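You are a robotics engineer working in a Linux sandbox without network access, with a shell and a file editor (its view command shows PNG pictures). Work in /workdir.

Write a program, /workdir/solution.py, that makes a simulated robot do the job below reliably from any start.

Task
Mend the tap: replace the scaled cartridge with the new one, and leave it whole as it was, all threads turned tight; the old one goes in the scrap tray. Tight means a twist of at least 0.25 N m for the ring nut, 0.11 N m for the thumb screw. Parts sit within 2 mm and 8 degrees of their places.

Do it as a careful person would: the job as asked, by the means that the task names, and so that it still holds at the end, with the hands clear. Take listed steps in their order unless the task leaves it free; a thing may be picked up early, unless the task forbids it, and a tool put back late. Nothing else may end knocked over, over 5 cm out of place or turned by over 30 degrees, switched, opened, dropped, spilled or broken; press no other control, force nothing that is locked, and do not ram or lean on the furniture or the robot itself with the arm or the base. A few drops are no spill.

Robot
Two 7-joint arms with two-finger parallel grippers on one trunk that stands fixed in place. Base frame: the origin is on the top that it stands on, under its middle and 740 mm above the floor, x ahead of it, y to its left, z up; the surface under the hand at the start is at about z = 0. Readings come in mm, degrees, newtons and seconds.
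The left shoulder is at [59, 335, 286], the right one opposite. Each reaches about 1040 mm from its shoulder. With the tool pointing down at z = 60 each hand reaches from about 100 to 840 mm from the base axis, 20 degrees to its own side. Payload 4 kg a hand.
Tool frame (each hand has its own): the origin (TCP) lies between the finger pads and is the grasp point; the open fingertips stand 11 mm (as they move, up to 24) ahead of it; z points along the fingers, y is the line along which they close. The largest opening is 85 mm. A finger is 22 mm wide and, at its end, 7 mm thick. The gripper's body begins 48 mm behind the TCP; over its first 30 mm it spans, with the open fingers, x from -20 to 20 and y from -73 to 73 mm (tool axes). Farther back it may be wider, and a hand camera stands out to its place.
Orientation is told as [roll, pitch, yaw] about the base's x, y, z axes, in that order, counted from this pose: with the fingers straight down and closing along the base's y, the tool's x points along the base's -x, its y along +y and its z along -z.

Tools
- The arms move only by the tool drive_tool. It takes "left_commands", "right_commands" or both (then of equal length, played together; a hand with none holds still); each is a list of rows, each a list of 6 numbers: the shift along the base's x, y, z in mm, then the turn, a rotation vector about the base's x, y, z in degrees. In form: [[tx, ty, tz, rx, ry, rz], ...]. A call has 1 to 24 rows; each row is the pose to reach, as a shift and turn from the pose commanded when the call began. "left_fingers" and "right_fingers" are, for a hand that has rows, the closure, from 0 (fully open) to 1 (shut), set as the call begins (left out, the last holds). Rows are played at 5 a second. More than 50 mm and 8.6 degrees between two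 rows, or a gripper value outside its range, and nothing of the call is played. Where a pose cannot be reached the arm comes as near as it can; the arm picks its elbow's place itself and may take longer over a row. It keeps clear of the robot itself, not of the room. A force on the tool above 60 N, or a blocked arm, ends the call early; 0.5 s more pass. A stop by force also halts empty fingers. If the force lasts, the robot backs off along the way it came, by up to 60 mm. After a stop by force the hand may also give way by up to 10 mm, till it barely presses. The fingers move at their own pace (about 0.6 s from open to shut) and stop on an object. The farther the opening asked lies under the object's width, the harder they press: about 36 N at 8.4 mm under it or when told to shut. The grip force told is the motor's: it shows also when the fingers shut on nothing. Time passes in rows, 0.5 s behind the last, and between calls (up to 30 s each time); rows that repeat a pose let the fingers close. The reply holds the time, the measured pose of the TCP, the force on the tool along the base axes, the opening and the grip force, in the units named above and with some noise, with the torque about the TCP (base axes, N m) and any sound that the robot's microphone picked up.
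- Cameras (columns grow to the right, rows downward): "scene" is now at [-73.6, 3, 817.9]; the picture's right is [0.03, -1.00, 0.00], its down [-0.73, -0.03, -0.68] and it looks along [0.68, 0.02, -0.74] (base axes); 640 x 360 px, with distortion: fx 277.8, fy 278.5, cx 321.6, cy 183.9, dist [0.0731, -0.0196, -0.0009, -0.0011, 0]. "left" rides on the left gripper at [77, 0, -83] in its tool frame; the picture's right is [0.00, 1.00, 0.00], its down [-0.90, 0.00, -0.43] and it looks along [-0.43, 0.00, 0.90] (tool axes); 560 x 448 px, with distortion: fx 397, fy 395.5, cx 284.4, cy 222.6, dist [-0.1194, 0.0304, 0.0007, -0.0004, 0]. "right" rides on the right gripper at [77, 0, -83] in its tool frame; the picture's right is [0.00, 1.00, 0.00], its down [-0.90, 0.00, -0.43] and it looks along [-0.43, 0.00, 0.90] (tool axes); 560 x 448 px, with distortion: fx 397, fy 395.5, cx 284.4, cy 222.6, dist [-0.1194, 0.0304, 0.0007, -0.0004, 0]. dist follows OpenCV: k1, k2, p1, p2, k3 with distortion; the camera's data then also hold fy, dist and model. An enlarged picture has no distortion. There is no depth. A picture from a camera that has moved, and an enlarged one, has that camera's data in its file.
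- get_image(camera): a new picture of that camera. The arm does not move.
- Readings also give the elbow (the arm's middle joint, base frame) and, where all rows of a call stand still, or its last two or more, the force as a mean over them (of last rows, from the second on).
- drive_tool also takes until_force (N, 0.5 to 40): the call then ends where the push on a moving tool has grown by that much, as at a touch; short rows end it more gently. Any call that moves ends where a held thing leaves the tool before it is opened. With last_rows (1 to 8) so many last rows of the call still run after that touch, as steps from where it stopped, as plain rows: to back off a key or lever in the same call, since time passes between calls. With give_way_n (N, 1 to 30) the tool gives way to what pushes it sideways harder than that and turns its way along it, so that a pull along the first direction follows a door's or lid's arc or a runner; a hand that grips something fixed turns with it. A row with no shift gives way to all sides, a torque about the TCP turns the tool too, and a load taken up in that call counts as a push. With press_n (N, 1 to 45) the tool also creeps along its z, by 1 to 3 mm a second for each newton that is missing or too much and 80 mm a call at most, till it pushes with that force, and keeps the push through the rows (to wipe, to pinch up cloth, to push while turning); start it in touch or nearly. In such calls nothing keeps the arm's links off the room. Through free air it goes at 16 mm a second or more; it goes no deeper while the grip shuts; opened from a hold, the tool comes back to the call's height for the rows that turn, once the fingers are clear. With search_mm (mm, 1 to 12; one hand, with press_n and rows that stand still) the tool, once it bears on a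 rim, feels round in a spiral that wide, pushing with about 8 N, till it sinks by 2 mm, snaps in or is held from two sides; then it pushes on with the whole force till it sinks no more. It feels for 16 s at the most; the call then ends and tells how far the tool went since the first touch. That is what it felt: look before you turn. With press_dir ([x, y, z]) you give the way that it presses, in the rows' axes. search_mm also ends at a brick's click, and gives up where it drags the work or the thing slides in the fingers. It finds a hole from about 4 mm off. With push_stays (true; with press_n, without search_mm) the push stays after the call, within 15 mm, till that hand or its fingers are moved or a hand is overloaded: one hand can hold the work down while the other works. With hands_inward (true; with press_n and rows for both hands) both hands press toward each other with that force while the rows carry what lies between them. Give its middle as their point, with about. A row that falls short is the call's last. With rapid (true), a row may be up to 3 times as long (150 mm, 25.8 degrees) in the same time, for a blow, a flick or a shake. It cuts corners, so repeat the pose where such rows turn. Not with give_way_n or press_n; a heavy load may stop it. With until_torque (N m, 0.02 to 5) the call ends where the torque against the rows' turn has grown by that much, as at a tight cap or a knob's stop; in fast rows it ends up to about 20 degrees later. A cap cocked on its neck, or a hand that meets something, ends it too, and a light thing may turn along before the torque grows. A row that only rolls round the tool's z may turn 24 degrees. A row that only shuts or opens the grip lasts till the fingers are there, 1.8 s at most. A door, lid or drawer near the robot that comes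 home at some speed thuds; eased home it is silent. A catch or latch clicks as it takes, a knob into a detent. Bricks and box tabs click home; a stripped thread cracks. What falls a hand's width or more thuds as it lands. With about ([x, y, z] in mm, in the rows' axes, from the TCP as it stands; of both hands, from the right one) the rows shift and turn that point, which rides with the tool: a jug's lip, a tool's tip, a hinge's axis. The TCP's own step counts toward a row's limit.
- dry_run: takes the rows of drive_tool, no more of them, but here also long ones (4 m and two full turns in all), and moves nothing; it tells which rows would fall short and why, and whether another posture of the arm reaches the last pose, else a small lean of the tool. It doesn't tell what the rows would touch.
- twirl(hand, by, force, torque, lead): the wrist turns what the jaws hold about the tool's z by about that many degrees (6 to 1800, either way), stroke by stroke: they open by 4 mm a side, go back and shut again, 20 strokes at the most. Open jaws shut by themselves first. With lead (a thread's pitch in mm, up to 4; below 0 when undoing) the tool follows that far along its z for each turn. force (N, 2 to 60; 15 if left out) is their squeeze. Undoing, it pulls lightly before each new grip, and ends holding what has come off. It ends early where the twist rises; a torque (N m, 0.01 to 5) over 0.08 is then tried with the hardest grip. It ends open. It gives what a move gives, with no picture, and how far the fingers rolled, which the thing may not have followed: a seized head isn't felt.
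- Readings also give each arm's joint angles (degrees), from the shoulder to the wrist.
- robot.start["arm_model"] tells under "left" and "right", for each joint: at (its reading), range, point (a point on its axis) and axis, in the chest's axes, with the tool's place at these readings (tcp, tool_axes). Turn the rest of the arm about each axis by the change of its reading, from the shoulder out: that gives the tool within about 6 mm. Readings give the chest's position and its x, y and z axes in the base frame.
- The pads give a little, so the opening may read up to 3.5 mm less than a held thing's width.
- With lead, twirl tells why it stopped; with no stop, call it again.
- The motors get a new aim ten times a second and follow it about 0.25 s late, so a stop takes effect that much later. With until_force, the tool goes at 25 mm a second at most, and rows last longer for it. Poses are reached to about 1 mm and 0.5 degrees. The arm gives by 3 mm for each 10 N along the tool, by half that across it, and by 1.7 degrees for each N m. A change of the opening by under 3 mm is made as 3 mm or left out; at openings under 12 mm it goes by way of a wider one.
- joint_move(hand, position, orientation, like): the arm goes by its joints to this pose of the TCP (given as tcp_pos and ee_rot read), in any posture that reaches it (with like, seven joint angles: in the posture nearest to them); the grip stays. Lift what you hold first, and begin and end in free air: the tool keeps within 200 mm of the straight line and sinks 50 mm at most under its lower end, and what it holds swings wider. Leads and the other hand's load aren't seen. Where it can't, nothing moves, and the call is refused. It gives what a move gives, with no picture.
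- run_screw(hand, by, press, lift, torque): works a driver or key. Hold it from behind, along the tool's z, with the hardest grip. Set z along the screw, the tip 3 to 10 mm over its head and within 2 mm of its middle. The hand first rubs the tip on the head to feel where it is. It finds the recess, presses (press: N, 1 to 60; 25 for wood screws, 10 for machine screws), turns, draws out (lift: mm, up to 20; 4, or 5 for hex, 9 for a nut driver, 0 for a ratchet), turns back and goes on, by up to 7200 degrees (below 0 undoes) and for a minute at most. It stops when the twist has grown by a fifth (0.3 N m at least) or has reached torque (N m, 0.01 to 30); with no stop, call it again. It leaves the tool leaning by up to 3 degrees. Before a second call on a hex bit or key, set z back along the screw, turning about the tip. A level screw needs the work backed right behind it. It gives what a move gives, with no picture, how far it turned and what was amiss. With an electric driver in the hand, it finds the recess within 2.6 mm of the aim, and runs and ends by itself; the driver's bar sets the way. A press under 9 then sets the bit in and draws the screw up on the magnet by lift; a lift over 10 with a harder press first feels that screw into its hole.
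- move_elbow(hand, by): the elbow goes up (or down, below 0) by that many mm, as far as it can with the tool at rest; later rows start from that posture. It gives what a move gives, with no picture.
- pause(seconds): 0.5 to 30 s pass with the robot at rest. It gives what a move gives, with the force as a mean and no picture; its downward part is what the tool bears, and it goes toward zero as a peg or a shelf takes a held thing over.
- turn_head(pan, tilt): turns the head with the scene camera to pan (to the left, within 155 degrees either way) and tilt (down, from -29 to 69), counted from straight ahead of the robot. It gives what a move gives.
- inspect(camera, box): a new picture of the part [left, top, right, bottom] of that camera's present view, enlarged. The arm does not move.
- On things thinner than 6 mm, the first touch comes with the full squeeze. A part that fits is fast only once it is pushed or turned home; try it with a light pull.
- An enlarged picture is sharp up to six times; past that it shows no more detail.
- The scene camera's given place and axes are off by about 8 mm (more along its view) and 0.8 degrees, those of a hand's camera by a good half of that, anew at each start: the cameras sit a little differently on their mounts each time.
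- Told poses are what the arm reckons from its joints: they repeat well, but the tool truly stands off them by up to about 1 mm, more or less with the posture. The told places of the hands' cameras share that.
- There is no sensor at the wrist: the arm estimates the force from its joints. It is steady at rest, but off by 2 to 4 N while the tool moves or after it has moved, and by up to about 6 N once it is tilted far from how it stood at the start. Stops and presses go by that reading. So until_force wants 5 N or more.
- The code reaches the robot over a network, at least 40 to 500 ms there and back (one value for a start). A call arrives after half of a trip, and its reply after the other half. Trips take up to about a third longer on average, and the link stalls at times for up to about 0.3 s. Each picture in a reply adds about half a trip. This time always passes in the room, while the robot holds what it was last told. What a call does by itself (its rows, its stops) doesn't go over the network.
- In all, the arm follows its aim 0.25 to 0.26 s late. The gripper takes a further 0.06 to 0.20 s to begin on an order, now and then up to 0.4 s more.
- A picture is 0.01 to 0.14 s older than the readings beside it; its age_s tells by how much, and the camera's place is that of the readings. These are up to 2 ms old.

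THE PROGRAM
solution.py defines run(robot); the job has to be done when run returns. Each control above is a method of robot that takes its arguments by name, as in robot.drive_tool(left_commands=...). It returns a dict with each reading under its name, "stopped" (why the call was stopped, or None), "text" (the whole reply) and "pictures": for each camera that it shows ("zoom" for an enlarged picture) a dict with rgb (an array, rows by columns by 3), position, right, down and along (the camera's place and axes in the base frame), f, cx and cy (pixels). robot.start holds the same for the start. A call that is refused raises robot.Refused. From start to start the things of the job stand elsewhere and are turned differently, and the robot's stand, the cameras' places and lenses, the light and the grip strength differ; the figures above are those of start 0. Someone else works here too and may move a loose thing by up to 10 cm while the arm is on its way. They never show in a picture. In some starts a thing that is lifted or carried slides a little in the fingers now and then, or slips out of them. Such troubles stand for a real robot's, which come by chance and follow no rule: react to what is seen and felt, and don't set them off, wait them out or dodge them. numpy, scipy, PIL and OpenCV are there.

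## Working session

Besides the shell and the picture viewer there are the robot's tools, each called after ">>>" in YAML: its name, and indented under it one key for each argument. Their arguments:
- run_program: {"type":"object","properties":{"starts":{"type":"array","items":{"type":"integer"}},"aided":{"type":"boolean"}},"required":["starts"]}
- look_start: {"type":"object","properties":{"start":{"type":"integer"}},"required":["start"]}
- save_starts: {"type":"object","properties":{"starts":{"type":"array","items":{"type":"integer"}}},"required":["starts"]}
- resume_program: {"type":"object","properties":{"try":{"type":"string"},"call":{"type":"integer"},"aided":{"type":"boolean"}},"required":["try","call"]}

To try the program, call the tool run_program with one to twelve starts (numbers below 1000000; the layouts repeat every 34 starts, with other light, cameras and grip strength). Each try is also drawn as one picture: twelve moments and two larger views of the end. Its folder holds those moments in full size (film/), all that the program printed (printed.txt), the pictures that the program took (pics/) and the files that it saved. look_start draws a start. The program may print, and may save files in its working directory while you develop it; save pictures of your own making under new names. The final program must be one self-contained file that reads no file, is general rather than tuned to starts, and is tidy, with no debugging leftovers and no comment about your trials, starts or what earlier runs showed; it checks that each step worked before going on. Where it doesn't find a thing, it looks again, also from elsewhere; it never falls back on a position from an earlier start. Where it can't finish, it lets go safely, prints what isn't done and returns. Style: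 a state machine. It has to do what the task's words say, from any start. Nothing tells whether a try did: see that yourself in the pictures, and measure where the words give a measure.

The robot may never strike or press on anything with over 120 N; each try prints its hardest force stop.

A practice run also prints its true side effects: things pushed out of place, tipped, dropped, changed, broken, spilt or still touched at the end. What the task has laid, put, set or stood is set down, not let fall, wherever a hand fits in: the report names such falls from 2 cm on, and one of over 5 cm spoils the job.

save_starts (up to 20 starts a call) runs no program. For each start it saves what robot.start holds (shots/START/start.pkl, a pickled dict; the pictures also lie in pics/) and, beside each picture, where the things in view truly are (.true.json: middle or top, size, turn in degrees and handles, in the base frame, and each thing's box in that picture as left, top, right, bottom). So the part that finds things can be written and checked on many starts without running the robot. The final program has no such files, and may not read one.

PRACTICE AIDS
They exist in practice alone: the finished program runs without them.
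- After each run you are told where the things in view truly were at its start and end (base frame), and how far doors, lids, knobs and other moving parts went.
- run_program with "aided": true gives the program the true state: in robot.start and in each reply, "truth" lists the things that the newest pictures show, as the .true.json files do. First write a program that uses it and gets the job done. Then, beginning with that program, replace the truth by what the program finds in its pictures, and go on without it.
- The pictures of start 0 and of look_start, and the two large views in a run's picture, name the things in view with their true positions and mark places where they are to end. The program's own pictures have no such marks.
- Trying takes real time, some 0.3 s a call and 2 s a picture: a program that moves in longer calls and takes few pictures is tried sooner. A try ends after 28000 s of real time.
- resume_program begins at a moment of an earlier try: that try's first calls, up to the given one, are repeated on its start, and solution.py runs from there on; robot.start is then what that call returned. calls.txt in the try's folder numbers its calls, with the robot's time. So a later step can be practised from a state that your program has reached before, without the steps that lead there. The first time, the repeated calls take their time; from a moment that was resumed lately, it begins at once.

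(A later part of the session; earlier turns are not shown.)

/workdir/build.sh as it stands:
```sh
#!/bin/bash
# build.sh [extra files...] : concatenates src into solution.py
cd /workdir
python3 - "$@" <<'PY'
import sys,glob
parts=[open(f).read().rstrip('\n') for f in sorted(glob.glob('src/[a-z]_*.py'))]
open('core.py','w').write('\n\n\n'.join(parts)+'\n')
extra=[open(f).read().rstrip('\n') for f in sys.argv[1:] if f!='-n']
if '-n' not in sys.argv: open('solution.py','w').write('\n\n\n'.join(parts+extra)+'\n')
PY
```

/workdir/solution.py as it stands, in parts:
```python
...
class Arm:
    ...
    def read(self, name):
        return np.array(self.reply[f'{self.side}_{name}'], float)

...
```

```bash
cd /workdir && cat src/f_hand.py
```

```text
# ---------------------------------------------------------------- handling

TRANSIT, HOVER, MARGIN = 236., 46., 24.
LEANS = (-32, 58)  # of a tool at the bench: the camera, or else the wrist, comes down to it beyond these


def backed(hand, by):
    """The tool's pose, drawn back along its own axis."""
    return hand.shifted(-by * hand.axes[:, 2])


def levelled(pose, grasp, anchor):
    """The tool's pose for a grasp on a part at this pose, with a level closing line; exact at the part's anchor."""
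    hand = pose @ grasp
    hand = tool(hand.origin, *attitude(hand))
    return hand.shifted(pose(anchor) - hand(grasp.local(anchor)))


class Handling:
    """The skills that the job is made of."""

    def __init__(self, robot):
        self.robot, self.bench = robot, Bench(robot)
        self.arm, self.last_pick = None, np.zeros(3)
        self.part = self.held = self.width = None  # what the fingers hold, its pose in the tool's frame, its width

    def over_tap(self, z):
        return self.bench.tap(z * UP)

    def work_yaw(self):
        """The easier of the two yaws that keep the fingers off the lever."""
        easy = self.arm.easy_yaw(self.bench.tap.origin)
        return easy + wrap(self.bench.tap.yaw - easy, 180)

    def seats(self, part):
        first = 90 if part.shape is CARTRIDGE else 0
        return [(self.bench.tap @ Pose(part.seat * UP)).spun(first + yaw) for yaw in np.arange(0, 360, part.period)]

    def cost(self, pose, part, width, margin=MARGIN):
        """How awkward or cramped it is to come to this pose of the tool and grip the part there."""
        if apart(pose.origin, self.bench.tap.origin) < 25:
            return self.arm.effort(pose)
        points, hover = hand_points(width + margin, width), backed(pose, HOVER)
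        room = self.bench.room(np.vstack([pose(points), hover(points) + 40 * UP]), part).min()
        return max(self.arm.effort(pose), self.arm.effort(hover)) + max(0, 12 - room) ** 2 / 4

    def plan(self, part, pose, goals, leans=(0,), pull=False):
        """The grasp that suits the upright part where it stands and at the best of the goals."""
        def cost(grasp):
            hand = pose @ grasp
            leverage = pull * max(0, apart(self.arm.extension(hand), 0) - 520) / 5
            return self.cost(hand, part, part.width) + leverage + min(self.arm.effort(goal @ grasp) for goal in goals)

        yaws = (0, 180) if part is HANDLE else range(0, 360, 10)
        return min((part.grasp(yaw, lean) for yaw in yaws for lean in leans), key=cost)

    def plan_fallen(self, part, pose):
        """The part's pose and a grip on its waist, if possible one with which it can be tumbled at once."""
        pitch, options = part.pitch(pose), []
        for yaw, sense in ((0, 1), (180, -1)):
            for lean in (LEANS[0], -15, 0, 15, 30, 45, LEANS[1]):
                ready = lean == LEANS[yaw > 0]
                grasp = part.clasp(yaw, pitch + sense * lean, (pitch, tumbled(pitch)) if ready else (pitch,))
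                for spun in [pose.spun(spin) for spin in range(0, 360 if pitch == 180 else 1, 15)]:
                    hand = levelled(spun, grasp, part.waist)
                    options.append((self.cost(hand, part, part.girth) + 6 * (not ready), spun, grasp))
        return min(options, key=lambda option: option[0])[1:]

    def travel(self, goal, opening=None):
        """Go to the goal by way of a height that clears everything."""
        arm = self.arm
        ends = [(pose.origin, *attitude(pose)) for pose in (arm.aim, goal)]
        if max(abs(lean) for *_, lean in ends) > 45 and apart(arm.extension(arm.aim), arm.extension(goal)) > 150:
            # Swinging a steeply leaning tool round would turn the wrist over.
            for position, yaw, _ in ends:
                arm.go(tool(at(position, TRANSIT + 50), yaw))
                arm.raise_elbow()
        if arm.aim.z < TRANSIT - 4:
            arm.go(arm.eased(Pose(at(arm.aim.origin, TRANSIT), arm.aim.axes)))
        arm.raise_elbow()
        arm.go(arm.eased(Pose(at(goal.origin, max(TRANSIT, goal.z)), goal.axes)), opening=opening)
        arm.raise_elbow()
        if goal.z < TRANSIT:
            arm.go(goal)
        if self.part and not arm.grips(self.width):
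            raise Dropped

    def viewpoint(self, point, but=None, yaws=()):
        """An easy pose from which the hand's camera sees the point: from above, or aslant at one of the yaws."""
        def cost(pose, back):
            ray = np.linspace(at(point, 25), pose(CAMERA.origin), 40)
            hidden = any(screen(ray).any() for screen in self.bench.screens(but))
            cramped = self.bench.room(pose(hand_points(85, 85))).min() < 25
            askew = min((abs(wrap(attitude(pose)[0] - yaw)) / 10 - back / 40 for yaw in yaws), default=abs(back - 35) / 30)
            return self.arm.effort(pose) + 10 * hidden + 50 * cramped + askew

        options = [(tool(at(point - back * unit(yaw), TRANSIT), yaw), back)
                   for yaw in range(0, 360, 15) for back in (-30, 35, 90, 150)]
        return min(options, key=lambda option: cost(*option))[0]

    def round_about(self, pose):
        """The pose, then others farther and farther from it, as far as the arm can look."""
        places = [pose.shifted(far * unit(way)) for far, step in ((130, 90), (300, 60), (480, 45)) for way in range(0, 360, step)]
        return [pose] + [place for place in places if 150 < apart(place.origin, self.arm.shoulder) < 880
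                         and place.origin[0] > 50 and self.bench.room(at(place.origin, 300)) > 0]

    def blinds(self, but=None):
        """All that may be in the way of the hand's camera."""
        carried = [surroundings(self.arm.pose @ self.held, self.part.shape.bounds, 8)] if self.part else []
        return [self.arm.screen(), *carried, *self.bench.screens(but)]

    def sight(self, part, guess, half=10.):
        """The part's pose from an enlarged picture, if it lies as guessed to within half; else None."""
        view, screens = self.arm.zoom(guess(part.middle), part.span), self.blinds(part)
        pose, share = settle(view, part, locate(view, part, [guess], half, screens)[0], screens)
        return pose if share > SEEN else None

    def identify(self, part, spot, half):
        """The part's pose from an enlarged picture, however it lies within half of the spot; else None."""
        view = self.arm.zoom(spot + 15 * UP, 100 if part is HANDLE else 36 + half)
        pose, share = recognise(view, part, spot, half, self.blinds(part))
        return pose if share > SEEN and self.bench.may_lie(part, pose) else None

    def suspects(self, part, place):
        """The spots in the camera's view where the part may lie, the likeliest first; each with its doubt in mm."""
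        view, screens = self.arm.look(), self.blinds(part)
        guess = Pose(at(place.origin, self.bench.tap.z), turn('z', place.yaw))
        upright, merit = locate(view, part, [guess], 144, screens)
        strays = sorted(self.bench.strays(view, part, screens), key=lambda spot: apart(spot, place.origin))
        spots = [(spot, 48 if part is HANDLE else 24) for spot in strays[:4]]
        if merit > .15:
            spots.insert(0 if merit > .3 else len(spots), (upright.origin, 10))
        return spots

    def find(self, part):
        """Look for the part where it was last seen, and then farther round."""
        bench = self.bench
        sides = [(0,), (120,), (240,)] if part is SCREW else [()]
        for place, yaws in product(self.round_about(bench.parts.get(part, bench.tap)), sides):
            lookout = self.viewpoint(place.origin, part, yaws)
            self.travel(lookout, 85)
            for spot, half in self.suspects(part, place):
                pose = self.identify(part, spot, half)
                if pose and (telling_yaws(part, pose) or apart(pose.origin, place.origin) > 40):
                    self.travel(self.viewpoint(pose.origin, part, telling_yaws(part, pose)))
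                    pose = self.identify(part, bench.ground(pose(part.middle)), 10)
                    if not pose:
                        self.travel(lookout)
                if pose:
                    # A round part is taken to be turned as it was put down.
                    bench.parts[part] = pose if part.marked or pose.tilt > 1 else pose.spun(place.yaw - pose.yaw)
                    return bench.parts[part]
        raise Stuck(f'the {part.name} is nowhere to be seen')

    def find_tray(self):
        """Look for the tray where it was last seen, and then farther round."""
        bench = self.bench
        for place in self.round_about(bench.tray or bench.tap):
            self.travel(self.viewpoint(place.origin))
            if bench.find_tray(self.arm.look(), self.blinds()):
                return
        raise Stuck('the scrap tray is nowhere to be seen')

    def close_on(self, part, pose, grasp, width):
        """Shut the fingers on the part at this pose; tells whether they hold it."""
        arm = self.arm
        held = arm.pose.inverse() @ pose
        arm.grip(0)
        if not arm.grips(width):
            arm.grip(min(85, width + MARGIN))
            return False
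        # The fingers draw the part to their middle and square it up between them.
        pivot = grasp(pad_point(width))
        skew = np.cross(held.axes[:, 2], [0, 1, 0]) * np.degrees(np.arcsin(held.axes[1, 2]))
        self.part, self.held, self.width = part, held.nudged(np.r_[0, -held(pivot)[1], 0, -skew], about=pivot), width
        arm.holding = True
        self.bench.parts.pop(part, None)
        return True

    def let_go(self, margin=MARGIN):
        self.part, self.held, self.arm.holding = None, None, False
        self.arm.drive([self.arm.pose] * 5, min(85, self.width + margin))

    def pick(self, part, pose, grasp, width):
        """Take the part from where it lies, looking again on the way; tells whether the fingers hold it."""
        arm, anchor = self.arm, grasp(pad_point(width))
        hand = levelled(pose, grasp, anchor)
        # The hand's shadow may hide a part; one that has been found twice at the same place is there.
        sure, self.last_pick = apart(self.last_pick, pose.origin) < 3, pose.origin
        swept = np.vstack([hand(hand_points(width + MARGIN, width)), pose(part.shape.edges[:, :3]) + 45 * UP])
        if not sure and self.bench.room(swept, part).min() < -3 and self.drag_clear(part, pose):
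            return False
        if not self.accessible(hand, part, width + MARGIN):
            raise Stuck(f'the {part.name} lies out of reach')
        self.travel(backed(hand, HOVER), width + MARGIN)
        pose = self.sight(part, pose) or sure and pose
        if not pose:
            return False
        hand = levelled(pose, grasp, anchor)
        arm.go(backed(hand, 36))
        blocked = arm.lower(hand, 0, 4, 7) > 2
        last = not blocked and (self.sight(part, pose, 4) or sure and pose)
        held = last and apart(last.origin, pose.origin) < 3 and self.close_on(part, last, grasp, width)
        arm.go(backed(hand, HOVER), 10)
        if blocked and sure:
            self.drag_clear(part, pose)
        return held

    def accessible(self, hand, part, opening):
        """Whether the arm reaches this pose of the tool, and the hand has room on its way there."""
        hover = backed(hand, HOVER)(hand_points(opening, opening))
        return apart(self.arm.within_reach(hand).origin, hand.origin) < 3 and self.bench.room(hover, part).min() > -5

    def drag_clear(self, part, pose):
        """Draw a part away from what is too close, with the fingertips on its top; tells whether they get there."""
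        arm, bench, middle = self.arm, self.bench, pose(part.waist)
        top = at(middle, pose(part.shape.edges[:, :3])[:, 2].max())
        opening = part.feeler * (part in (DOME, NUT) and part.pitch(pose) != 90)
        hands = [backed(tool(top, yaw, lean), fingertip(opening)) for yaw in range(0, 360, 15) for lean in (-20, 0, 20, 40)]
        hand = min(hands, key=lambda hand: self.cost(hand, part, opening, 0))
        if not self.accessible(hand, part, opening):
            return False

        def freedom(path):
            ends = hand.shifted(path[-1])
            return np.minimum(bench.room(middle + path, part), 70).mean() - self.cost(ends, part, opening, 0)

        path = max((np.outer(range(0, 61, 4), unit(way)) for way in range(0, 360, 15)), key=freedom)
        self.travel(backed(hand, HOVER), opening)
        arm.go(backed(hand, 20))
        if arm.lower(hand, 8, 2, 5) < 10:
            arm.drive([arm.aim.shifted(shift) for shift in path], press_n=5, press_dir=[0, 0, -1], give_way_n=15)
        arm.go(backed(arm.aim, HOVER), 10)
        return True

    def measure(self):
        """Fit the held part in the picture, as it may have slid or pivoted between the fingers; tells whether it is seen."""
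        arm, part = self.arm, self.part
        view = arm.zoom((arm.pose @ self.held)(part.middle), part.span)
        pose, share = fit_held(view, part, view.hand @ self.held, self.width, [arm.screen()])
        if share > SEEN + .03:
            self.held = view.hand.inverse() @ pose
        return share > SEEN + .03

    def hand_for(self, goal):
        """The tool's pose that brings the held part to the goal."""
        return levelled(goal, self.held.inverse(), np.zeros(3))

    def carry(self, goal):
        """Carry the held part to high over the goal."""
        hand = self.hand_for(goal)
        hanging = hand.z - goal(self.part.shape.edges[:, :3])[:, 2].min()
        self.travel(Pose(at(hand.origin, max(TRANSIT, hanging + 170)), hand.axes))

    def approach(self, goal, height):
        """Bring the held part to so high over the goal; tells the tool's pose for the goal itself."""
        hand = self.hand_for(goal)
        self.arm.go(hand.shifted(height * UP), 25)
        return hand

    def best_rest(self):
        """The most upright of the rests in which the part can be set down as it is held."""
        def excess(pitch):
            lean = attitude(self.hand_for(self.part.lie(pitch)))[1]
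            return max(0, LEANS[0] - 10 - lean, lean - LEANS[1] - 10)
        return min((0, 90, self.part.rests[-1]), key=excess)

    def free_place(self, pitch, leans=()):
        """A pose for the held part on the bare bench near the tap, with room for the hand, also at these leans."""
        bench, part, front = self.bench, self.part, self.bench.tap([100, 0, 0])
        spots = level_grid(bench.tap.origin, 420, 15).reshape(-1, 3)
        reach, room = apart(spots, self.arm.shoulder), bench.room(spots + 5 * UP) - self.width / 2
        lacks = np.clip([(60 - room) / 4, (340 - reach) / 20, (170 - bench.inland(spots)) / 20], 0, None)
        awkward = apart(spots, front) / 40 + lacks.sum(0)
        usable = (reach > 270) & (reach < 640) & (room > 32) & (bench.free(spots) > 0)
        options = [(Pose(spots[index], turn('z', bench.tap.yaw + yaw)) @ part.lie(pitch), awkward[index])
                   for index in np.flatnonzero(usable)[np.argsort(awkward[usable])[:40]] for yaw in range(0, 360, 30)]
        if not options:
            raise Stuck('there is no free place on the bench')

        def cost(pose):
            hand = self.hand_for(pose)
            yaw = attitude(hand)[0]
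            hands = [hand, *(tool(hand.origin, yaw, lean) for lean in leans)]
            room = bench.room(pose(part.shape.edges[::4, :3])).min()
            return (max(self.cost(one, part, self.width) for one in hands) + max(0, 35 - room) / 2
                    + abs(wrap(yaw - attitude(self.arm.aim)[0])) / 60)
        return min(options, key=lambda option: cost(option[0]) + option[1])[0]

    def set_down(self, place):
        """Bring the held part to rest at the place, still gripped; tells whether the place was free."""
        arm, bench, middle = self.arm, self.bench, place(self.part.middle)
        self.carry(place)
        if not bench.still_bare(arm.look(), middle, self.width / 2 + 25, self.blinds()):
            return False
        arm.go(self.hand_for(place).shifted(40 * UP))
        seen = self.measure()
        if arm.lower(self.approach(place, 16 if seen else 36), 12) > 11 and seen:
            bench.block(middle, self.width / 2)
            return False
        return True

    def regrip(self, pose, pitch):
        """Swing the barely opened fingers round the resting part to the grip for its next tumble."""
        arm, part = self.arm, self.part
        yaw = 180 * int(self.held.axes[1, 1] < 0)
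        sense, first, last = -1 if yaw else 1, attitude(arm.aim)[1], LEANS[yaw > 0]
        grasps = [part.clasp(yaw, pitch + sense * lean, (pitch,)) for lean in np.linspace(first, last, 14)]
        grasps += [part.clasp(yaw, pitch + sense * last, (pitch, tumbled(pitch)))] * 2
        self.let_go(6)
        self.bench.parts[part] = pose
        arm.drive([levelled(pose, grasp, part.waist) for grasp in grasps])
        pose = self.sight(part, pose, 5) or pose
        arm.go(levelled(pose, grasps[-1], part.waist))
        return self.close_on(part, pose, grasps[-1], part.girth)

    def feel(self, part, highest=0., force=8.):
        """Press on the tap with the fingertips; tells how far over the seated part's top they bear."""
        arm = self.arm
        hand = tool(self.over_tap(part.seat + part.height + fingertip(part.feeler)), self.work_yaw())
        clear = (highest + 10) * UP
        if apart(arm.aim.origin, hand.origin) > 3 or abs(attitude(arm.aim)[1]) > 3:
            self.travel(hand.shifted(clear))
        else:
            hand = tool(hand.origin, attitude(arm.aim)[0])
            arm.go(hand.shifted(clear))
        arm.grip(part.feeler)
        arm.lower(hand, 4, 2, 5)
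        if force > 8:
            arm.press(force, 8)
        arm.press(8, 4)
        height = arm.pose.z - hand.z
        arm.go(hand.shifted((max(height, 0) + 10) * UP))
        return height
```

```bash
cd /workdir && cat src/g_job.py
```

```text
# ---------------------------------------------------------------- the job

STROKE, TRIES, SEATED = 138., 12, 1.2
PLAN = [('survey',), ('calibrate',),
        ('unscrew', SCREW_THREAD), ('take_off', HANDLE), ('park', HANDLE),
        ('take_off', DOME), ('park', DOME),
        ('unscrew', NUT_THREAD), ('take_off', NUT), ('park', NUT),
        ('take_off', OLD), ('scrap', OLD),
        ('fetch', NEW), ('put_on', NEW), ('push_home', NEW),
        ('fetch', NUT), ('put_on', NUT), ('tighten', NUT_THREAD),
        ('fetch', DOME), ('put_on', DOME), ('push_home', DOME),
        ('fetch', HANDLE), ('put_on', HANDLE), ('tighten', SCREW_THREAD),
        ('check',), ('done',)]


def label(state):
    return ' the '.join([state[0].replace('_', ' '), *(thing.name for thing in state[1:])])


class Job(Handling):
    """The state machine. A state is a method's name with its thing.

    A state that has worked returns nothing, and the plan goes on; else it returns the state to go to first.
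    """

    def __init__(self, robot):
        super().__init__(robot)
        self.step = 0  # the place in the plan
        self.high = {NUT: NUT.loose}  # how far over its seat a part lies on the tap
        self.scene = self.stem = None

    def run(self):
        state, visits, undone = PLAN[0], Counter(), []
        while state != ('done',):
            visits[state] += 1
            try:
                if visits[state] > TRIES:
                    raise Stuck(f'{TRIES} attempts to {label(state)} failed')
                state = self.advance(state)
            except (Stuck, self.robot.Refused) as reason:
                print(f'Stopped: {reason}.')
                self.withdraw()
                # The tap can still be put together if only the old cartridge is astray.
                astray = PLAN[self.step] == ('scrap', OLD) and not self.part
                undone += PLAN[self.step:self.step + 1 if astray else -1]
                self.step += 1
                state = PLAN[self.step if astray else -1]
        print('Not done: ' + '; '.join(map(label, undone)) if undone else 'The tap is mended.')

    def advance(self, state):
        try:
            detour = getattr(self, state[0])(*state[1:])
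        except Dropped:
            detour = ('recover', self.part)
        if not detour and state == PLAN[self.step]:
            self.step += 1
        return detour or PLAN[self.step]

    def refit(self, part, height):
        """Go back in the plan, to put the part on anew."""
        self.step, self.high[part] = PLAN.index(('put_on', part)), height
        return ('take_off', part) if height > -2 else ('fetch', part)

    def seek(self, part):
        """Feel whether the part is on the tap; tells the state that gets it back into the fingers."""
        self.high[part] = self.feel(part, part.entry)
        return ('take_off' if self.high[part] > -2 else 'fetch', part)

    def survey(self):
        """Find the tap, choose the arm that faces its front and move the other one aside."""
        bench = self.bench
        self.scene = bench.view(self.robot.start)
        for pan in (0, 35, -35, None):
            if bench.find_tap(self.scene):
                break
            if pan is None:
                raise Stuck('the tap is nowhere to be seen')
            self.robot.turn_head(pan=pan, tilt=55)
            self.scene = bench.look()
        sides = ('left', 'right') if bench.tap([150, 0, 0])[1] > 0 else ('right', 'left')
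        self.arm, idle = (Arm(self.robot, side) for side in sides)
        for arm in (idle, self.arm):
            if arm.aim.z < 330:
                arm.go(Pose(at(arm.aim.origin, 330), arm.aim.axes))
        x, y = 300, idle.shoulder[1]
        idle.go(Pose([x, y, 420], idle.aim.axes))
        bench.body += [(0, x + 110, y - 110, y + 110, 300, 900), (0, 130, y - 70, y + 70, 0, 900)]

    def calibrate(self):
        """Measure the tap and the mount of the hand's camera from several sides, and map the bench."""
        arm, bench = self.arm, self.bench
        tap, sights, views = bench.tap, [], []
        easy, square = arm.easy_yaw(tap.origin), self.work_yaw()
        arm.go(tool(self.over_tap(330), square), opening=85)
        for yaw, aside, z in ((square, 0, 275), (square, 70, 245), (square, -70, 245),
                              (easy + 100, 0, 240), (easy, 0, 240), (easy - 100, 0, 240)):
            arm.raise_elbow()
            arm.go(tool(tap(z * UP) + aside * unit(yaw + 90), yaw))
            view, screens = arm.look(), [arm.screen()]
            seen = tap
            for half, step, turns, heights in ((45, 3, (-8, -4, 0, 4, 8), (-16, -8, 0, 8, 16)), (5, 1, (-2, 0, 2), (-4, 0, 4))):
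                poses = [seen.spun(angle).shifted(height * UP) for angle in turns for height in heights]
                seen, _ = search(view, TAP, poses, half, step, screens)
            seen, share = refine(view, TAP_MARKS, seen, [3, 3, 3, 1, 1, 2], screens)
            if share > .4:
                tap = Pose(at(seen.origin, 0), turn('z', seen.yaw))
                close = arm.zoom(seen(BLOCK_TOP * UP), 95)
                closer, _ = refine(close, TAP_MARKS, seen, [1, 1, 1, .3, .3, .5], screens)
                sights += [(view, pair_up(view, TAP_MARKS, seen, .8, screens)),
                           (close, pair_up(close, TAP_MARKS, closer, .8, screens))]
                views.append(view)
        if len(views) < 4:
            return ('calibrate',)
        _, tap = adjust(sights, tap)
        bench.correct(self.scene, tap)
        bench.survey(self.scene)
        level = self.feel(SCREW)
        if abs(level) > 4:
            return ('calibrate',)
        pads = [refine(view, PADS, search(view, PADS, [view.hand], 3, .25)[0], [1, 1, 1, 0, 0, 0])[0] for view in views]
        riders = [(view, pair_up(view, PADS, seen, .8)) for view, seen in zip(views, pads)]
        arm.mount, bench.tap = adjust(sights, tap.shifted(level * UP), riders)
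        views[0].balance(bench.cells[bench.clearing > 15])
        arm.gains = views[0].gains
        for view in views:
            view.gains = arm.gains
            bench.survey(view)
        bench.find_tray(self.scene)
        sightings = [locate(view, NEW, [bench.tap], 312, bench.screens()) for view in views]
        guess, merit = max(sightings, key=lambda sighting: sighting[1])
        if merit > .15:
            bench.parts[NEW] = guess

    def strokes(self, thread, turns):
        """Turn the thread by hand, clockwise for turns below 0; tells whether the fingers, left shut, hold it."""
        arm, centre, way = self.arm, self.over_tap(thread.grip_height), np.sign(turns)
        first, wide = arm.easy_yaw(centre) - way * STROKE / 2, thread.part.width + 12
        arm.grip(wide)
        for _ in range(int(np.ceil(abs(turns) * 360 / STROKE))):
            arm.roll(at(centre, max(arm.aim.z, centre[2] + 1)), wrap(first - attitude(arm.aim)[0]), wide)
            if arm.aim.z > centre[2] + 3:
                arm.lower(tool(centre, first), 0, 4, 10)
            arm.roll(centre, way * STROKE, 0, sink=way < 0)
            if not arm.grips(thread.part.width):
                return False
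        return True

    def unscrew(self, thread):
        """Turn the thread out and leave it resting there; the light pull that follows tells whether it is free."""
        width = thread.part.width
        self.travel(tool(self.over_tap(thread.grip_height + 30), self.work_yaw()), width + 12)
        self.strokes(thread, thread.turns + .15)
        self.arm.grip(width + MARGIN)

    def take_off(self, part):
        """Grip the part on the tap and draw it off."""
        arm, bench = self.arm, self.bench
        if self.part is part or part in bench.parts:
            return
        seat = self.seats(part)[0]
        pose, goals = seat.shifted(self.high.get(part, 0) * UP), [seat]
        if part is OLD and bench.tray:
            goals = [bench.tray.shifted(TRAY_FLOOR * UP).spun(yaw) for yaw in range(0, 360, 15)]
        grasp = self.plan(part, seat, goals, range(-15, 41, 5) if part.snug else (0,), pull=part.snug)
        hand, seated = pose @ grasp, seat @ grasp
        self.travel(hand.shifted(HOVER * UP), part.width + MARGIN)
        if arm.lower(hand, 0, 5, 10) > 2 or not self.close_on(part, pose, grasp, part.width):
            return self.seek(part)
        # The arm gives under the pull, so the aim has to run well ahead of a part that sits tight.
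        drawn = max(hand.z, seated.z + part.loose) + (24 if part.snug else 12)
        stop = arm.move(Pose(at(hand.origin, drawn), hand.axes), 1.5, until_force=36 if part.snug else 12)
        if stop or arm.pose.z < drawn - 5:
            arm.go(Pose(at(hand.origin, arm.pose.z), hand.axes))
            self.let_go()
            return self.seek(part) if part.snug else ('unscrew', SCREW_THREAD if part is HANDLE else NUT_THREAD)
        arm.go(seated.shifted(max(part.entry + 6, drawn - seated.z) * UP), 8)

    def park(self, part):
        """Set the part down on the bench."""
        if self.part is not part:
            return
        place = self.free_place(self.best_rest())
        if not self.set_down(place):
            return ('park', part)
        self.let_go()
        self.bench.parts[part] = place
        self.arm.go(backed(self.arm.aim, HOVER))
        self.bench.parts[part] = self.sight(part, place) or self.find(part)

    def scrap(self, part):
        """Set the old cartridge down in the tray."""
        arm, bench = self.arm, self.bench

        def best_place():
            places = [bench.tray @ Pose([x, y, TRAY_FLOOR], turn('z', yaw))
                      for x in (-20, 0, 20) for y in (-10, 0, 10) for yaw in range(0, 360, 10)]
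            return min(places, key=lambda place: arm.effort(self.hand_for(place)) + apart(place.origin, bench.tray.origin) / 10)

        if self.part is not part:
            return ('fetch', part)
        if bench.find_tray(bench.look()) or bench.tray:
            self.carry(best_place())
        if not bench.find_tray(arm.look(), self.blinds()):
            self.find_tray()
        place = best_place()
        if apart(self.hand_for(place).origin, arm.aim.origin) > 25:
            self.carry(place)
        seen = self.measure()
        hand = self.approach(place, TRAY_RIM + 8)
        if arm.lower(hand, 12) > 10 and seen:
            return ('scrap', part)
        self.let_go()
        arm.go(backed(hand, 30).shifted(70 * UP))
        if not bench.in_tray(arm.zoom(place(part.middle), 60), part):
            bench.parts[part] = place
            return ('fetch', part)

    def fetch(self, part):
        """Pick the part up from where it lies."""
        if self.part is part:
            return
        pose = self.find(part)
        if part.pitch(pose):
            return ('stand_up', part) if self.pick(part, *self.plan_fallen(part, pose), part.girth) else ('fetch', part)
        goals = self.seats(part)
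        if part is OLD and self.bench.tray:
            goals = [self.bench.tray.shifted(TRAY_FLOOR * UP).spun(yaw) for yaw in range(0, 360, 15)]
        if not self.pick(part, pose, self.plan(part, pose, goals, range(-30, 51, 5)), part.width):
            return ('fetch', part)

    def stand_up(self, part):
        """Turn a part that has fallen over, by a quarter turn for each grip."""
        pitch = self.best_rest()
        if not pitch:
            return ('park', part)
        place = self.free_place(pitch, LEANS)
        if self.set_down(place) and not self.regrip(place, pitch):
            self.arm.go(backed(self.arm.aim, HOVER), 10)
            return ('fetch', part)
        return ('stand_up', part)

    def put_on(self, part):
        """Lower the part onto its seat; where it bears on a rim, feel for the way in, or else grip it anew."""
        arm = self.arm
        if self.part is not part:
            return ('fetch', part)
        seats = [self.stem] if part is HANDLE else self.seats(part)
        if part is SCREW:
            seats = [Pose(at(self.stem.origin, seat.z), seat.axes) for seat in seats]
        seat = min(seats, key=lambda seat: arm.effort(self.hand_for(seat)))
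        self.carry(seat)
        self.measure()
        hand = self.approach(seat, part.entry)
        arm.snapped = False
        if arm.lower(hand.shifted(part.loose * UP), 5) > 2.5:
            arm.press(8, search_mm=3)
        if part is HANDLE:
            self.measure()
        height = (arm.pose @ self.held).z - seat.z
        if not -3 < height < part.loose + 3:
            arm.go(Pose(at(arm.aim.origin, hand.z + part.entry), hand.axes), 5)
            return ('put_on' if part is SCREW else 'park', part)
        for force in (22, 30, 36) if part is NEW else ():
            if arm.pose.z > hand.z + 1.5:
                arm.press(force, 8)
        self.high[part] = (arm.pose @ self.held).z - seat.z
        self.let_go()

    def push_home(self, part):
        """Press the part down, no harder than it takes; the dome cover snaps in."""
        for force in (22, 34, 45, 45):
            self.high[part] = self.feel(part, max(self.high[part], 0) + 6, force)
            if self.high[part] < SEATED and (self.arm.snapped or part is not DOME):
                break
        if not -2 < self.high[part] < SEATED:
            return self.refit(part, self.high[part])
        if part is DOME:
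            self.find_stem()

    def find_stem(self):
        """The handle's seat follows the stem, which has a little play."""
        arm, seat = self.arm, self.seats(HANDLE)[0]
        foot = seat.shifted((NEW.seat - HANDLE.seat) * UP)
        self.travel(tool(self.over_tap(215), self.work_yaw()), 60)
        view = arm.zoom(foot(NEW.height * UP), 20)
        pose, _ = search(view, STEM, [foot.spun(yaw) for yaw in range(-8, 9, 2)], 2, .25)
        pose, share = refine(view, STEM, pose, [1, 1, 0, 0, 0, 3], reaches=(.8, .5))
        self.stem = Pose(at(pose.origin, seat.z), pose.axes) if share > .5 else seat

    def tighten(self, thread):
        """Run the thread down by hand, and then turn it till its twist is high enough."""
        arm, part = self.arm, thread.part
        if self.part:
            return ('put_on', self.part)
        loose = self.feel(part, 8)
        if part is SCREW and abs(loose + SCREW_TOP - HUB_TOP) < 2.5:
            return ('fetch', SCREW)
        if not -2 < loose < part.loose + 3:
            return self.refit(HANDLE, loose - SCREW.loose) if part is SCREW else self.refit(part, loose)
        if not self.strokes(thread, -np.clip(loose / thread.pitch, 0, thread.turns) - 1):
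            return ('tighten', thread)
        arm.roll(self.over_tap(thread.grip_height + 1), STROKE * .8, part.width + 12)
        arm.go(Pose(self.over_tap(thread.grip_height), arm.aim.axes))
        reply = arm.call('twirl', by=120, force=36, lead=0, torque=thread.tight)
        tight = 'rose to the torque' in (reply['stopped'] or '')
        arm.grip(part.width + 12)
        if abs(self.feel(part, 4)) > SEATED or not tight:
            return ('tighten', thread)

    def check(self):
        """Raise the hand clear of the tap and see that the handle points along the spout."""
        seat = self.seats(HANDLE)[0]
        self.travel(tool(self.over_tap(TRANSIT + 30), self.work_yaw()), 85)
        view = self.arm.zoom(seat(HANDLE.middle), 90)
        pose, share = settle(view, HANDLE, swivel(view, HANDLE, seat, range(-14, 15, 2), self.blinds()), self.blinds())
        if share < SEEN or abs(wrap(pose.yaw - seat.yaw)) > 8:
            raise Stuck('the handle is not seen in its place')

    def recover(self, part):
        """Get back a part that has left the fingers: from the tap, or else from where it has fallen."""
        arm, bench = self.arm, self.bench
        last = arm.pose @ self.held
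        self.let_go()
        if apart(last.origin, bench.tap.origin) < 100 and self.seek(part) == ('take_off', part):
            return None if part is SCREW else ('take_off', part)
        bench.parts[part] = Pose(at(last.origin, bench.tap.z))
        return ('fetch', part)

    def withdraw(self):
        """Set down what is still held and raise the hand clear of the tap."""
        arm = self.arm
        try:
            for _ in range(TRIES):
                if self.part:
                    self.park(self.part)
            if arm and not self.part:
                arm.grip(min(85, arm.opening + 12))
                arm.go(Pose(at(arm.aim.origin, max(arm.aim.z, 280)), arm.aim.axes))
        except (Stuck, Dropped, self.robot.Refused) as reason:
            print(f'The hand could not withdraw: {reason}')


def run(robot):
    Job(robot).run()
```

```bash
cd /workdir && sed -n 28,112p src/d_arm.py; cat dbg.py; cat mkres.py; cat lg.sh; cat inj.py
```

```text
class Arm:
    """One arm with its fingers and camera; keeps track of the pose that was last commanded."""

    def __init__(self, robot, side):
        self.robot, self.side, self.reply = robot, side, robot.start
        self.sign = 1 if side == 'left' else -1
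        joints = robot.start['arm_model'][side]['point']
        self.shoulder = at(joints[0], joints[1][2]) + robot.start['chest position']
        self.aim, self.holding, self.snapped = self.pose, False, False
        self.mount, self.gains = np.zeros(6), np.ones(3)
        self.first_view = self.view(robot.start['pictures'][side])

    def read(self, name):
        return np.array(self.reply[f'{self.side}_{name}'], float)

    @property
    def pose(self):
        return Pose(self.read('tcp_pos'), turn('xyz', self.read('ee_rot')) @ DOWN)

    @property
    def opening(self):
        return float(self.read('grip_width'))

    def grips(self, width):
        return abs(self.opening - width) < 3 and self.read('grasp_force') > 5

    def extension(self, pose):
        """The way from the shoulder to the wrist."""
        return pose(-WRIST * UP) - self.shoulder

    def easy_yaw(self, point):
        """The tool's yaw at a point that leaves the last joint in the middle of its range."""
        return heading(point - self.shoulder) - 180

    def twist(self, pose):
        return wrap(attitude(pose)[0] - heading(self.extension(pose)) + 180)

    def stretch(self, pose):
        """The distance from the shoulder to the wrist, and the wrist's bend with the elbow up."""
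        way = self.extension(pose)
        length = np.linalg.norm(way)
        corner = np.arccos(np.clip((FOREARM ** 2 + length ** 2 - UPPER_ARM ** 2) / (2 * FOREARM * length), -1, 1))
        slope = np.arcsin(way[2] / length) - corner
        forearm = np.cos(slope) * unit(heading(way)) + np.sin(slope) * UP
        return length, np.degrees(np.arccos(np.clip(forearm @ pose.axes[:, 2], -1, 1)))

    def effort(self, pose):
        """Small for an easy pose; over 20 for one that is at the arm's limits or beyond."""
        (length, bend), twist = self.stretch(pose), abs(self.twist(pose))
        beyond = np.clip([length - 715, 265 - length, 200 - apart(self.extension(pose), 0), bend - 108, twist - 155], 0, None)
        return 4 * beyond.sum() + (twist / 80) ** 2 + abs(attitude(pose)[1]) / 10

    def eased(self, pose):
        """The pose with as much of its lean as the arm can keep there."""
        yaw, lean = attitude(pose)
        return min((tool(pose.origin, yaw, lean * share) for share in np.linspace(1, 0, 7)),
                   key=lambda pose: max(12, self.effort(pose)))

    def within_reach(self, pose):
        """The pose, shifted level toward the shoulder or away from it as far as the arm's joints demand."""
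        outward = unit(heading(self.extension(pose)))
        while np.any(np.greater(self.stretch(pose), (718, 113))) and apart(self.extension(pose), 0) > 300:
            pose = pose.shifted(-outward)
        while self.stretch(pose)[0] < 255:
            pose = pose.shifted(outward)
        return pose

    def call(self, name, **arguments):
        self.reply = getattr(self.robot, name)(hand=self.side, **arguments)
        self.aim = self.pose
        return self.reply

    def drive(self, poses, opening=None, **options):
        """Play the poses as rows; tells why the call was stopped, if it was."""
        turns = [Rotation.from_matrix(pose.axes @ self.aim.axes.T).as_rotvec(degrees=True) for pose in poses]
        options[f'{self.side}_commands'] = [[*map(float, pose.origin - self.aim.origin), *map(float, spin)]
                                            for pose, spin in zip(poses, turns)]
        if opening is not None:
            options[f'{self.side}_fingers'] = float(np.clip(1 - opening / 85, 0, 1))
        self.reply = self.robot.drive_tool(**options)
        stop = self.reply['stopped'] or ('out of reach' if 'out of reach' in self.reply['text'] else '')
        self.snapped |= 'snap' in self.reply['text'].partition('heard')[2]
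        force = self.read('wrist_force')
# ---- development logging
import pickle as _pk, time as _tm
import builtins as _bi
def print(*a,**k):
    with open('log.txt','a') as f: _bi.print(*a,**k,file=f)
    if str(a[0]).startswith(('Stopped','The ','Not done')): _bi.print(*a)
class _D: detours=[]; calls=0; n=0; state=''; job=None; truth={}
def _r(v,k=1): return np.round(np.array(v,float),k).tolist()
def _p(p): return f'{_r(p.origin)} y{p.yaw:.1f} t{p.tilt:.1f}' if p else None
_NAMES={'handle':'mixer handle'}
def _tr(name):
    t=_D.truth.get(_NAMES.get(name,name))
    if not t: return None
    c=np.array(t['centre'],float)
    if name in('handle','mixer handle') and t['tilt']<90: c=c-33.5*unit(t['yaw']-90)
    return f"{_r(c)} y{t['yaw']} t{t['tilt']}"
class _Spy:
    def __init__(s,robot): s._r=robot
    def __getattr__(s,k):
        a=getattr(s._r,k)
        if k in('start','Refused') or not callable(a): return a
        def f(**kw):
            o=a(**kw); j=_D.job; arm=j.arm; _D.calls+=1
            if 'truth' in o: _D.truth={t['name']:t for t in o['truth']}
            if o.get('pictures'):
                _D.truth={t['name']:t for t in o.get('truth',[])}; _D.n+=1
                if arm and DUMP:
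                    pic=list(o['pictures'].values())[0]; pp=lambda p:p and (p.origin,p.axes)
                    _pk.dump(dict(pic=pic,cam=kw.get('camera'),kind=k,truth=_D.truth,hand=pp(arm.pose),width=arm.opening,mount=arm.mount.copy(),gains=arm.gains,tap=pp(j.bench.tap),state=_D.state,held=pp(j.held),part=j.part and j.part.name,parts={p.name:pp(q) for p,q in j.bench.parts.items() if p}),open(f'd{_D.n:03d}.pkl','wb'))
            t=o.get('text',''); st=o.get('stopped') or ''
            if arm and k!='move_elbow' and f'{arm.side}_tcp_pos' in o and (st or 'heard' in t or 'out of reach' in t or 'press_n' in kw or VERBOSE):
                g=lambda n:o[f'{arm.side}_{n}']
                print(f"      [{o['clock']:.0f}] {k[:5]} {kw.get('press_n','')} p{g('tcp_pos')} r{g('ee_rot')} F{g('wrist_force')} w{g('grip_width')}",st.replace('the force on the tool ','')[:60],('heard'+t.split('heard')[1][:14]) if 'heard' in t else '','OUT OF REACH' if 'out of reach' in t else '')
            if WATCH and 'truth' in o: print('          ',*(f"{n}:{_tr(n)}" for n in WATCH))
            return o
        return f
def _wrap(cls,name,after):
    old=getattr(cls,name)
    def new(s,*a,**k):
        o=old(s,*a,**k); after(s,o,*a,**k); return o
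    setattr(cls,name,new)
_adv=Job.advance
def _advance(s,state):
    _D.state=label(state); a=s.arm
    if a and DUMP: open(f'st{_D.calls:03d}.pkl','wb').write(_freeze(s,state))
    print(f"== {_D.state} c{_D.calls}", f"t{a.reply['clock']:.0f} j{_r(a.read('joint angles'),0)}" if a else '')
    step=s.step; o=_adv(s,state)
    if s.step!=step+1: _D.detours.append(f'{_D.state}>{o[0]}')
    return o
Job.advance=_advance
_last={}
_ref=refine
def refine(*a,**k):
    o=_ref(*a,**k); _last.setdefault('s',[]).append(round(float(o[1]),2)); return o
_pm=pin_marks
def pin_marks(*a):
    o=_pm(*a); print('    marks',round(float(o),2)); return o
_lo=locate
def locate(view,part,guess,half,screens):
    o=_lo(view,part,guess,half,screens)
    if half>60: print('    locate',part.name,_p(o[0]),round(o[1],2))
    return o
def _sh(): return _last.pop('s',None)
_wrap(Handling,'sight',lambda s,o,part,*a,**k:print('    sight',_p(o),_sh(),'true',_tr(part.name)))
_wrap(Handling,'identify',lambda s,o,part,spot,half:print('    identify',_r(spot,0),_p(o),_sh(),'true',_tr(part.name)))
_wrap(Bench,'strays',lambda s,o,*a:print('    strays',[_r(x,0) for x in o]))
_wrap(Handling,'measure',lambda s,o:print('    held',_r(s.held.origin,2),_r(Rotation.from_matrix(s.held.axes).as_euler('zyx',degrees=True)),'=>',_p(s.arm.pose@s.held),_sh(),'true',_tr(s.part.name)))
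_wrap(Handling,'close_on',lambda s,o,*a:print('    close',o,s.arm.opening,s.arm.read('grasp_force'),_r(attitude(s.arm.pose)),o and (_r(s.held.origin,2),_r(Rotation.from_matrix(s.held.axes).as_euler('zyx',degrees=True)))))
_wrap(Handling,'feel',lambda s,o,*a:print('    feel',a[0].name,a[1:],round(o,2)))
_wrap(Job,'calibrate',lambda s,o:print('    cal',_p(s.bench.tap),_r(s.arm.mount,2),_sh(),'gains',_r(s.arm.gains,2),'tray',_p(s.bench.tray),'new',_p(s.bench.parts.get(NEW))))
_wrap(Job,'find_stem',lambda s,o:print('    stem',_p(s.stem),_sh(),'true',_tr('new cartridge')))
_wrap(Bench,'find_tray',lambda s,o,*a:print('    tray',o,_p(s.tray),'true',_D.truth.get('scrap',{}).get('top')))
_wrap(Bench,'still_bare',lambda s,o,*a:o or print('    NOT BARE',_r(a[1])))
_wrap(Bench,'in_tray',lambda s,o,*a:print('    in tray',o,_tr('scaled cartridge')))
_wrap(Arm,'untangle',lambda s,o:print('    UNTANGLE',_r(s.read('joint angles'),0)))
_wrap(Arm,'roll',lambda s,o,*a,**k:_D.state=='tighten the thumb screw' and _D.truth.get('mixer handle') and print('     h',_D.truth['mixer handle']['yaw'],_D.truth['mixer handle']['tilt'],end=''))
import io as _io, zlib as _zl, base64 as _b64
def _named(): return {k:v for k,v in globals().items() if isinstance(v,(Part,Thread,Shape)) or k in('Pose','View','Arm','Bench')}
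def _freeze(job,state):
    ids={id(v):k for k,v in _named().items()}; ids[id(job.robot)]='robot'
    class K(_pk.Pickler):
        def persistent_id(s,o): return ids.get(id(o))
        def reducer_override(s,o):
            if type(o) in(Pose,View,Arm,Bench):
                d=dict(o.__dict__)
                if type(o) is View: d.update(slopes={},rgb=None,picture={k:v for k,v in o.picture.items() if k!='rgb'})
                if type(o) is Arm: d['reply']=None
                if type(o) is Bench: d['cells']=d['clearing']=None
                return (object.__new__,(type(o),),d)
            return NotImplemented
    f=_io.BytesIO(); K(f).dump((dict(job.__dict__),state,_D.calls,_D.n)); return _zl.compress(f.getvalue())
def _thaw(job,data):
    names=dict(_named(),robot=job.robot)
    class K(_pk.Unpickler):
        def persistent_load(s,k): return names[k]
    d,state,_D.calls,_D.n=K(_io.BytesIO(_zl.decompress(data))).load(); job.__dict__.update(d)
    b=job.bench; b.__dict__.setdefault('body',[TRUNK,(0,410,-job.arm.sign*335-110,-job.arm.sign*335+110,300,900)]); b.cells=Bench(None).cells; b.remap(b.bare); job.arm.reply=job.robot.start
    return state
VERBOSE=False; WATCH=(); DUMP=True; RESUME=None; EXPERIMENT=None
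def run(robot):
    _D.job=j=Job(_Spy(robot))
    if RESUME:
        first=[_thaw(j,_b64.b64decode(RESUME))]; adv=Job.advance
        if f'{j.arm.side}_tcp_pos' not in j.arm.reply: j.arm.reply=j.robot.pause(seconds=.5)
        Job.advance=lambda s,state:adv(s,first.pop() if first else state)
    EXPERIMENT(j) if EXPERIMENT else j.run()
    _bi.print('detours:',_D.detours)
    if 'truth' in robot.start:
        j.robot.pause(seconds=1); j.arm.look(); t=dict(_D.truth); j.bench.look(); _D.truth={**t,**_D.truth}
        print('END',{k:_tr(k) for k,v in _D.truth.items() if 'centre' in v and 'yaw' in v and 'tilt' in v and 'leaf' not in k})
import sys,base64
d=open(f'runs/{sys.argv[1]}/st{int(sys.argv[2]):03d}.pkl','rb').read()
open('res.py','w').write(f"RESUME={base64.b64encode(d)!r}\n")
#!/bin/bash
# lg.sh RUN [from] [to]
sed -e 's/stopped in row \([0-9]*\) ([a-z]* hand): /#\1 /' -e 's/changed by as much as was as[ked]*/touch/' -e 's/ drive / /' -e 's/, /,/g' -e 's/  */ /g' $(ls runs/$1/log.txt runs/$1/printed.txt 2>/dev/null | head -1) | awk -v a="${2:-}" -v b="${3:-}" 'BEGIN{on=(a=="")} {if(a!="" && $0 ~ a) on=1; if(on && b!="" && $0 ~ b) exit; if(on) print}' | cut -c1-190
# ---- practice only: let parts fall on purpose, to exercise the recovery
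import os as _os
_rng=np.random.default_rng(int.from_bytes(_os.urandom(4),'little'))
class _I: left=2; when=None; z=0; p=.3; only=None
def _picked(s,o,part,*a):
    _I.when=None
    if o and _I.left and a[-1]==part.width and (not _I.only or part.name in _I.only) and _rng.random()<_I.p: _I.when=int(_rng.integers(1,5)); _I.z=s.arm.pose.z
_wrap(Handling,'close_on',_picked)
_drv=Arm.drive
def _drive(s,poses,opening=None,**k):
    if s.holding and _I.when and not k and len(poses)>2 and opening is None:
        _I.when-=1
        if not _I.when:
            _I.left-=1; _drv(s,list(poses[:int(_rng.integers(len(poses)//3+1,len(poses)))]))
            print('    INJECT',_D.job.part.name,_p(s.pose@_D.job.held))
            s.holding=False; _drv(s,[s.aim]*4,85); s.holding=True
            raise Dropped
    return _drv(s,poses,opening,**k)
Arm.drive=_drive
```

```bash
cd /workdir && ls runs/046_start19/st3*.pkl runs/046_start60/st*.pkl | head -40; python3 mkres.py 046_start19 344 && ./build.sh dbg.py res.py && python3 -c "import ast;ast.parse(open('solution.py').read())"
```

```text
runs/046_start19/st305.pkl
runs/046_start19/st317.pkl
runs/046_start19/st332.pkl
runs/046_start19/st339.pkl
runs/046_start19/st344.pkl
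runs/046_start19/st362.pkl
runs/046_start19/st376.pkl
runs/046_start19/st386.pkl
runs/046_start19/st394.pkl
runs/046_start60/st001.pkl
runs/046_start60/st029.pkl
runs/046_start60/st057.pkl
runs/046_start60/st065.pkl
runs/046_start60/st070.pkl
runs/046_start60/st071.pkl
runs/046_start60/st085.pkl
runs/046_start60/st089.pkl
runs/046_start60/st091.pkl
runs/046_start60/st102.pkl
runs/046_start60/st114.pkl
runs/046_start60/st125.pkl
runs/046_start60/st127.pkl
runs/046_start60/st134.pkl
runs/046_start60/st137.pkl
runs/046_start60/st139.pkl
runs/046_start60/st141.pkl
runs/046_start60/st143.pkl
runs/046_start60/st146.pkl
runs/046_start60/st155.pkl
```

>>> resume_program:
  try: "046_start19"
  call: 344
  aided: true

```text
start 19: the program ran to its end; ended at 1002 s after 128 calls; force stops 0; side effects: none; picture: runs/049_start19/film.png
truly, at the start (base frame, mm): new cartridge middle [472.0, 55.0, 36.0], turned -29.0 degrees; mixer handle middle [600.0, -3.0, 162.0], turned 0.0 degrees; dome cover middle [600.0, 30.0, 131.0], turned 0.0 degrees; thumb screw middle [600.0, 30.0, 169.0], turned 0.0 degrees; scrap top [890.0, 0.0, 4.0], turned 0.0 degrees; cartridge holder middle [385.0, 0.0, 9.0], turned 0.0 degrees; tap leaflet middle [633.0, 311.0, 133.0], turned -7.0 degrees
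truly, at the end (base frame, mm): new cartridge middle [600.0, 30.0, 128.0], turned 0.0 degrees; mixer handle middle [600.0, -3.0, 162.0], turned 0.0 degrees; dome cover middle [600.0, 30.0, 131.0], turned -7.0 degrees; thumb screw middle [600.0, 30.0, 169.0], turned 60.0 degrees; scaled cartridge middle [893.0, 0.0, 40.0], turned -20.0 degrees; scrap top [890.0, 0.0, 4.0], turned 0.0 degrees; tap leaflet middle [633.0, 311.0, 133.0], turned -7.0 degrees; cartridge holder middle [385.0, 0.0, 9.0], turned 0.0 degrees; scrap tray middle [890.0, 0.0, 15.0], turned 0.0 degrees
The tap is mended.
detours: ['fetch the thumb screw>stand_up', 'stand up the thumb screw>stand_up', 'stand up the thumb screw>park', 'park the thumb screw>tighten', 'tighten the thumb screw>fetch', 'fetch the thumb screw>tighten', 'tighten the thumb screw>put_on', 'put on the thumb screw>tighten']
```

```bash
cd /workdir && ./lg.sh 049_start19 | grep -v "identify.*None\|strays\|locate\|#.*touch" | head -70; python3 mkres.py 046_start60 71 && ./build.sh dbg.py res.py
```

```text
== fetch the thumb screw c344 t723 j[30.0,53.0,-13.0,41.0,10.0,87.0,52.0]
 identify [541.0,-12.0,35.0] [537.0,-17.4,52.1] y-174.3 t178.4 [0.0,0.01,0.65] true [537.0,-17.0,48.0] y-95.0 t180
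 identify [537.0,-17.0,35.0] [535.9,-17.2,52.0] y-179.9 t179.7 [0.03,0.06,0.59] true [537.0,-17.0,48.0] y-95.0 t180
 sight [536.9,-16.4,52.4] y-119.9 t179.3 [0.7] true [537.0,-17.0,48.0] y-95.0 t180
 sight [536.8,-16.3,52.8] y-119.9 t179.5 [0.66] true [537.0,-17.0,48.0] y-95.0 t180
 close True 20.1 37.6 [60.1,-32.6] ([-6.42,-0.0,15.64],[0.0,33.0,-0.0])
== stand up the thumb screw c363 t756 j[16.0,35.0,-5.0,115.0,-76.0,19.0,-69.0]
 held [-7.21,0.32,16.46] [0.0,33.0,0.5] => [562.2,-160.8,47.1] y-104.3 t90.1 [0.64,0.63] true [566.0,-163.0,49.0] y61.0 t91
 sight [562.3,-161.0,10.0] y-27.2 t90.2 [0.76] true [566.0,-163.0,10.0] y61.0 t90
 close True 19.8 37.8 [-208.5,-32.0] ([-6.08,0.01,24.46],[179.8,58.2,180.0])
== stand up the thumb screw c379 t784 j[-8.0,77.0,-50.0,49.0,25.0,89.0,-53.0]
== park the thumb screw c379 t784 j[-8.0,77.0,-50.0,49.0,25.0,89.0,-53.0]
 held [-5.69,0.02,24.33] [179.8,58.5,180.0] => [599.5,-165.1,46.5] y-179.8 t0.0 [0.77,0.72] true [600.0,-165.0,51.0] y149.0 t0
 sight [601.2,-164.5,6.3] y-180.0 t0.0 [0.6] true [601.0,-165.0,12.0] y148.0 t0
== tighten the thumb screw c393 t810 j[37.0,57.0,1.0,138.0,-33.0,-70.0,-10.0]
 [828] 8 p[599.6,30.7,192.6] r[0.1,0.0,-90.0] F[1.9,-0.5,1.7] w0.0 
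 feel thumb screw (8,) -11.6
== fetch the thumb screw c402 t829 j[33.0,53.0,-1.0,41.0,1.0,86.0,56.0]
 identify [607.0,-167.0,-1.0] [601.3,-165.2,6.3] y0.0 t0.0 [0.74] true [601.0,-165.0,12.0] y148.0 t0
 sight [600.5,-165.0,6.3] y-180.0 t0.0 [0.58] true [601.0,-165.0,12.0] y148.0 t0
 sight [600.5,-164.9,6.3] y-180.0 t0.0 [0.7] true [601.0,-165.0,12.0] y148.0 t0
 close True 20.1 37.9 [-139.7,0.0] ([0.28,-0.0,29.4],[140.2,0.0,-180.0])
== tighten the thumb screw c415 t851 j[22.0,47.0,9.0,78.0,-8.0,55.0,29.0]
== put on the thumb screw c415 t851 j[22.0,47.0,9.0,78.0,-8.0,55.0,29.0]
 held [0.7,-0.01,28.81] [140.2,0.1,179.9] => [600.8,30.8,206.9] y179.9 t0.0 [0.71,0.71] true [601.0,31.0,212.0] y148.0 t0
== tighten the thumb screw c421 t861 j[37.0,53.0,9.0,44.0,-8.0,84.0,10.0]
 [869] 8 p[599.6,30.1,207.1] r[0.2,0.2,-140.3] F[0.5,-1.6,7.3] w0.0 
 feel thumb screw (8,) 2.9
 h 0.0 4 h -1.0 2 h 0.0 4 h -1.0 3 h 0.0 4 h 0.0 4 h 0.0 4 h 0.0 3 h 0.0 4 h 0.0 4 h 0.0 4 h 0.0 4 h 0.0 4 h 0.0 4 h 0.0 4 h 0.0 3 h 0.0 3 h 0.0 1 h 0.0 2 h 0.0 0 h 0.0 0 h 0.0 0 h 0.0 0 h 0
 [997] 8 p[599.7,30.0,204.3] r[0.1,0.0,-111.5] F[1.0,-0.3,7.3] w0.0 
 feel thumb screw (4,) 0.1
== check c466 t998 j[27.0,55.0,-23.0,39.0,18.0,88.0,27.0]
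The tap is mended.
END {'new cartridge': '[600.0,30.0,128.0] y0.0 t0','mixer handle': '[600.0,30.5,162.0] y0.0 t0','dome cover': '[600.0,30.0,131.0] y-7.0 t0','thumb screw': '[600.0,30.0,169.0] y60.0 t0','cart
```

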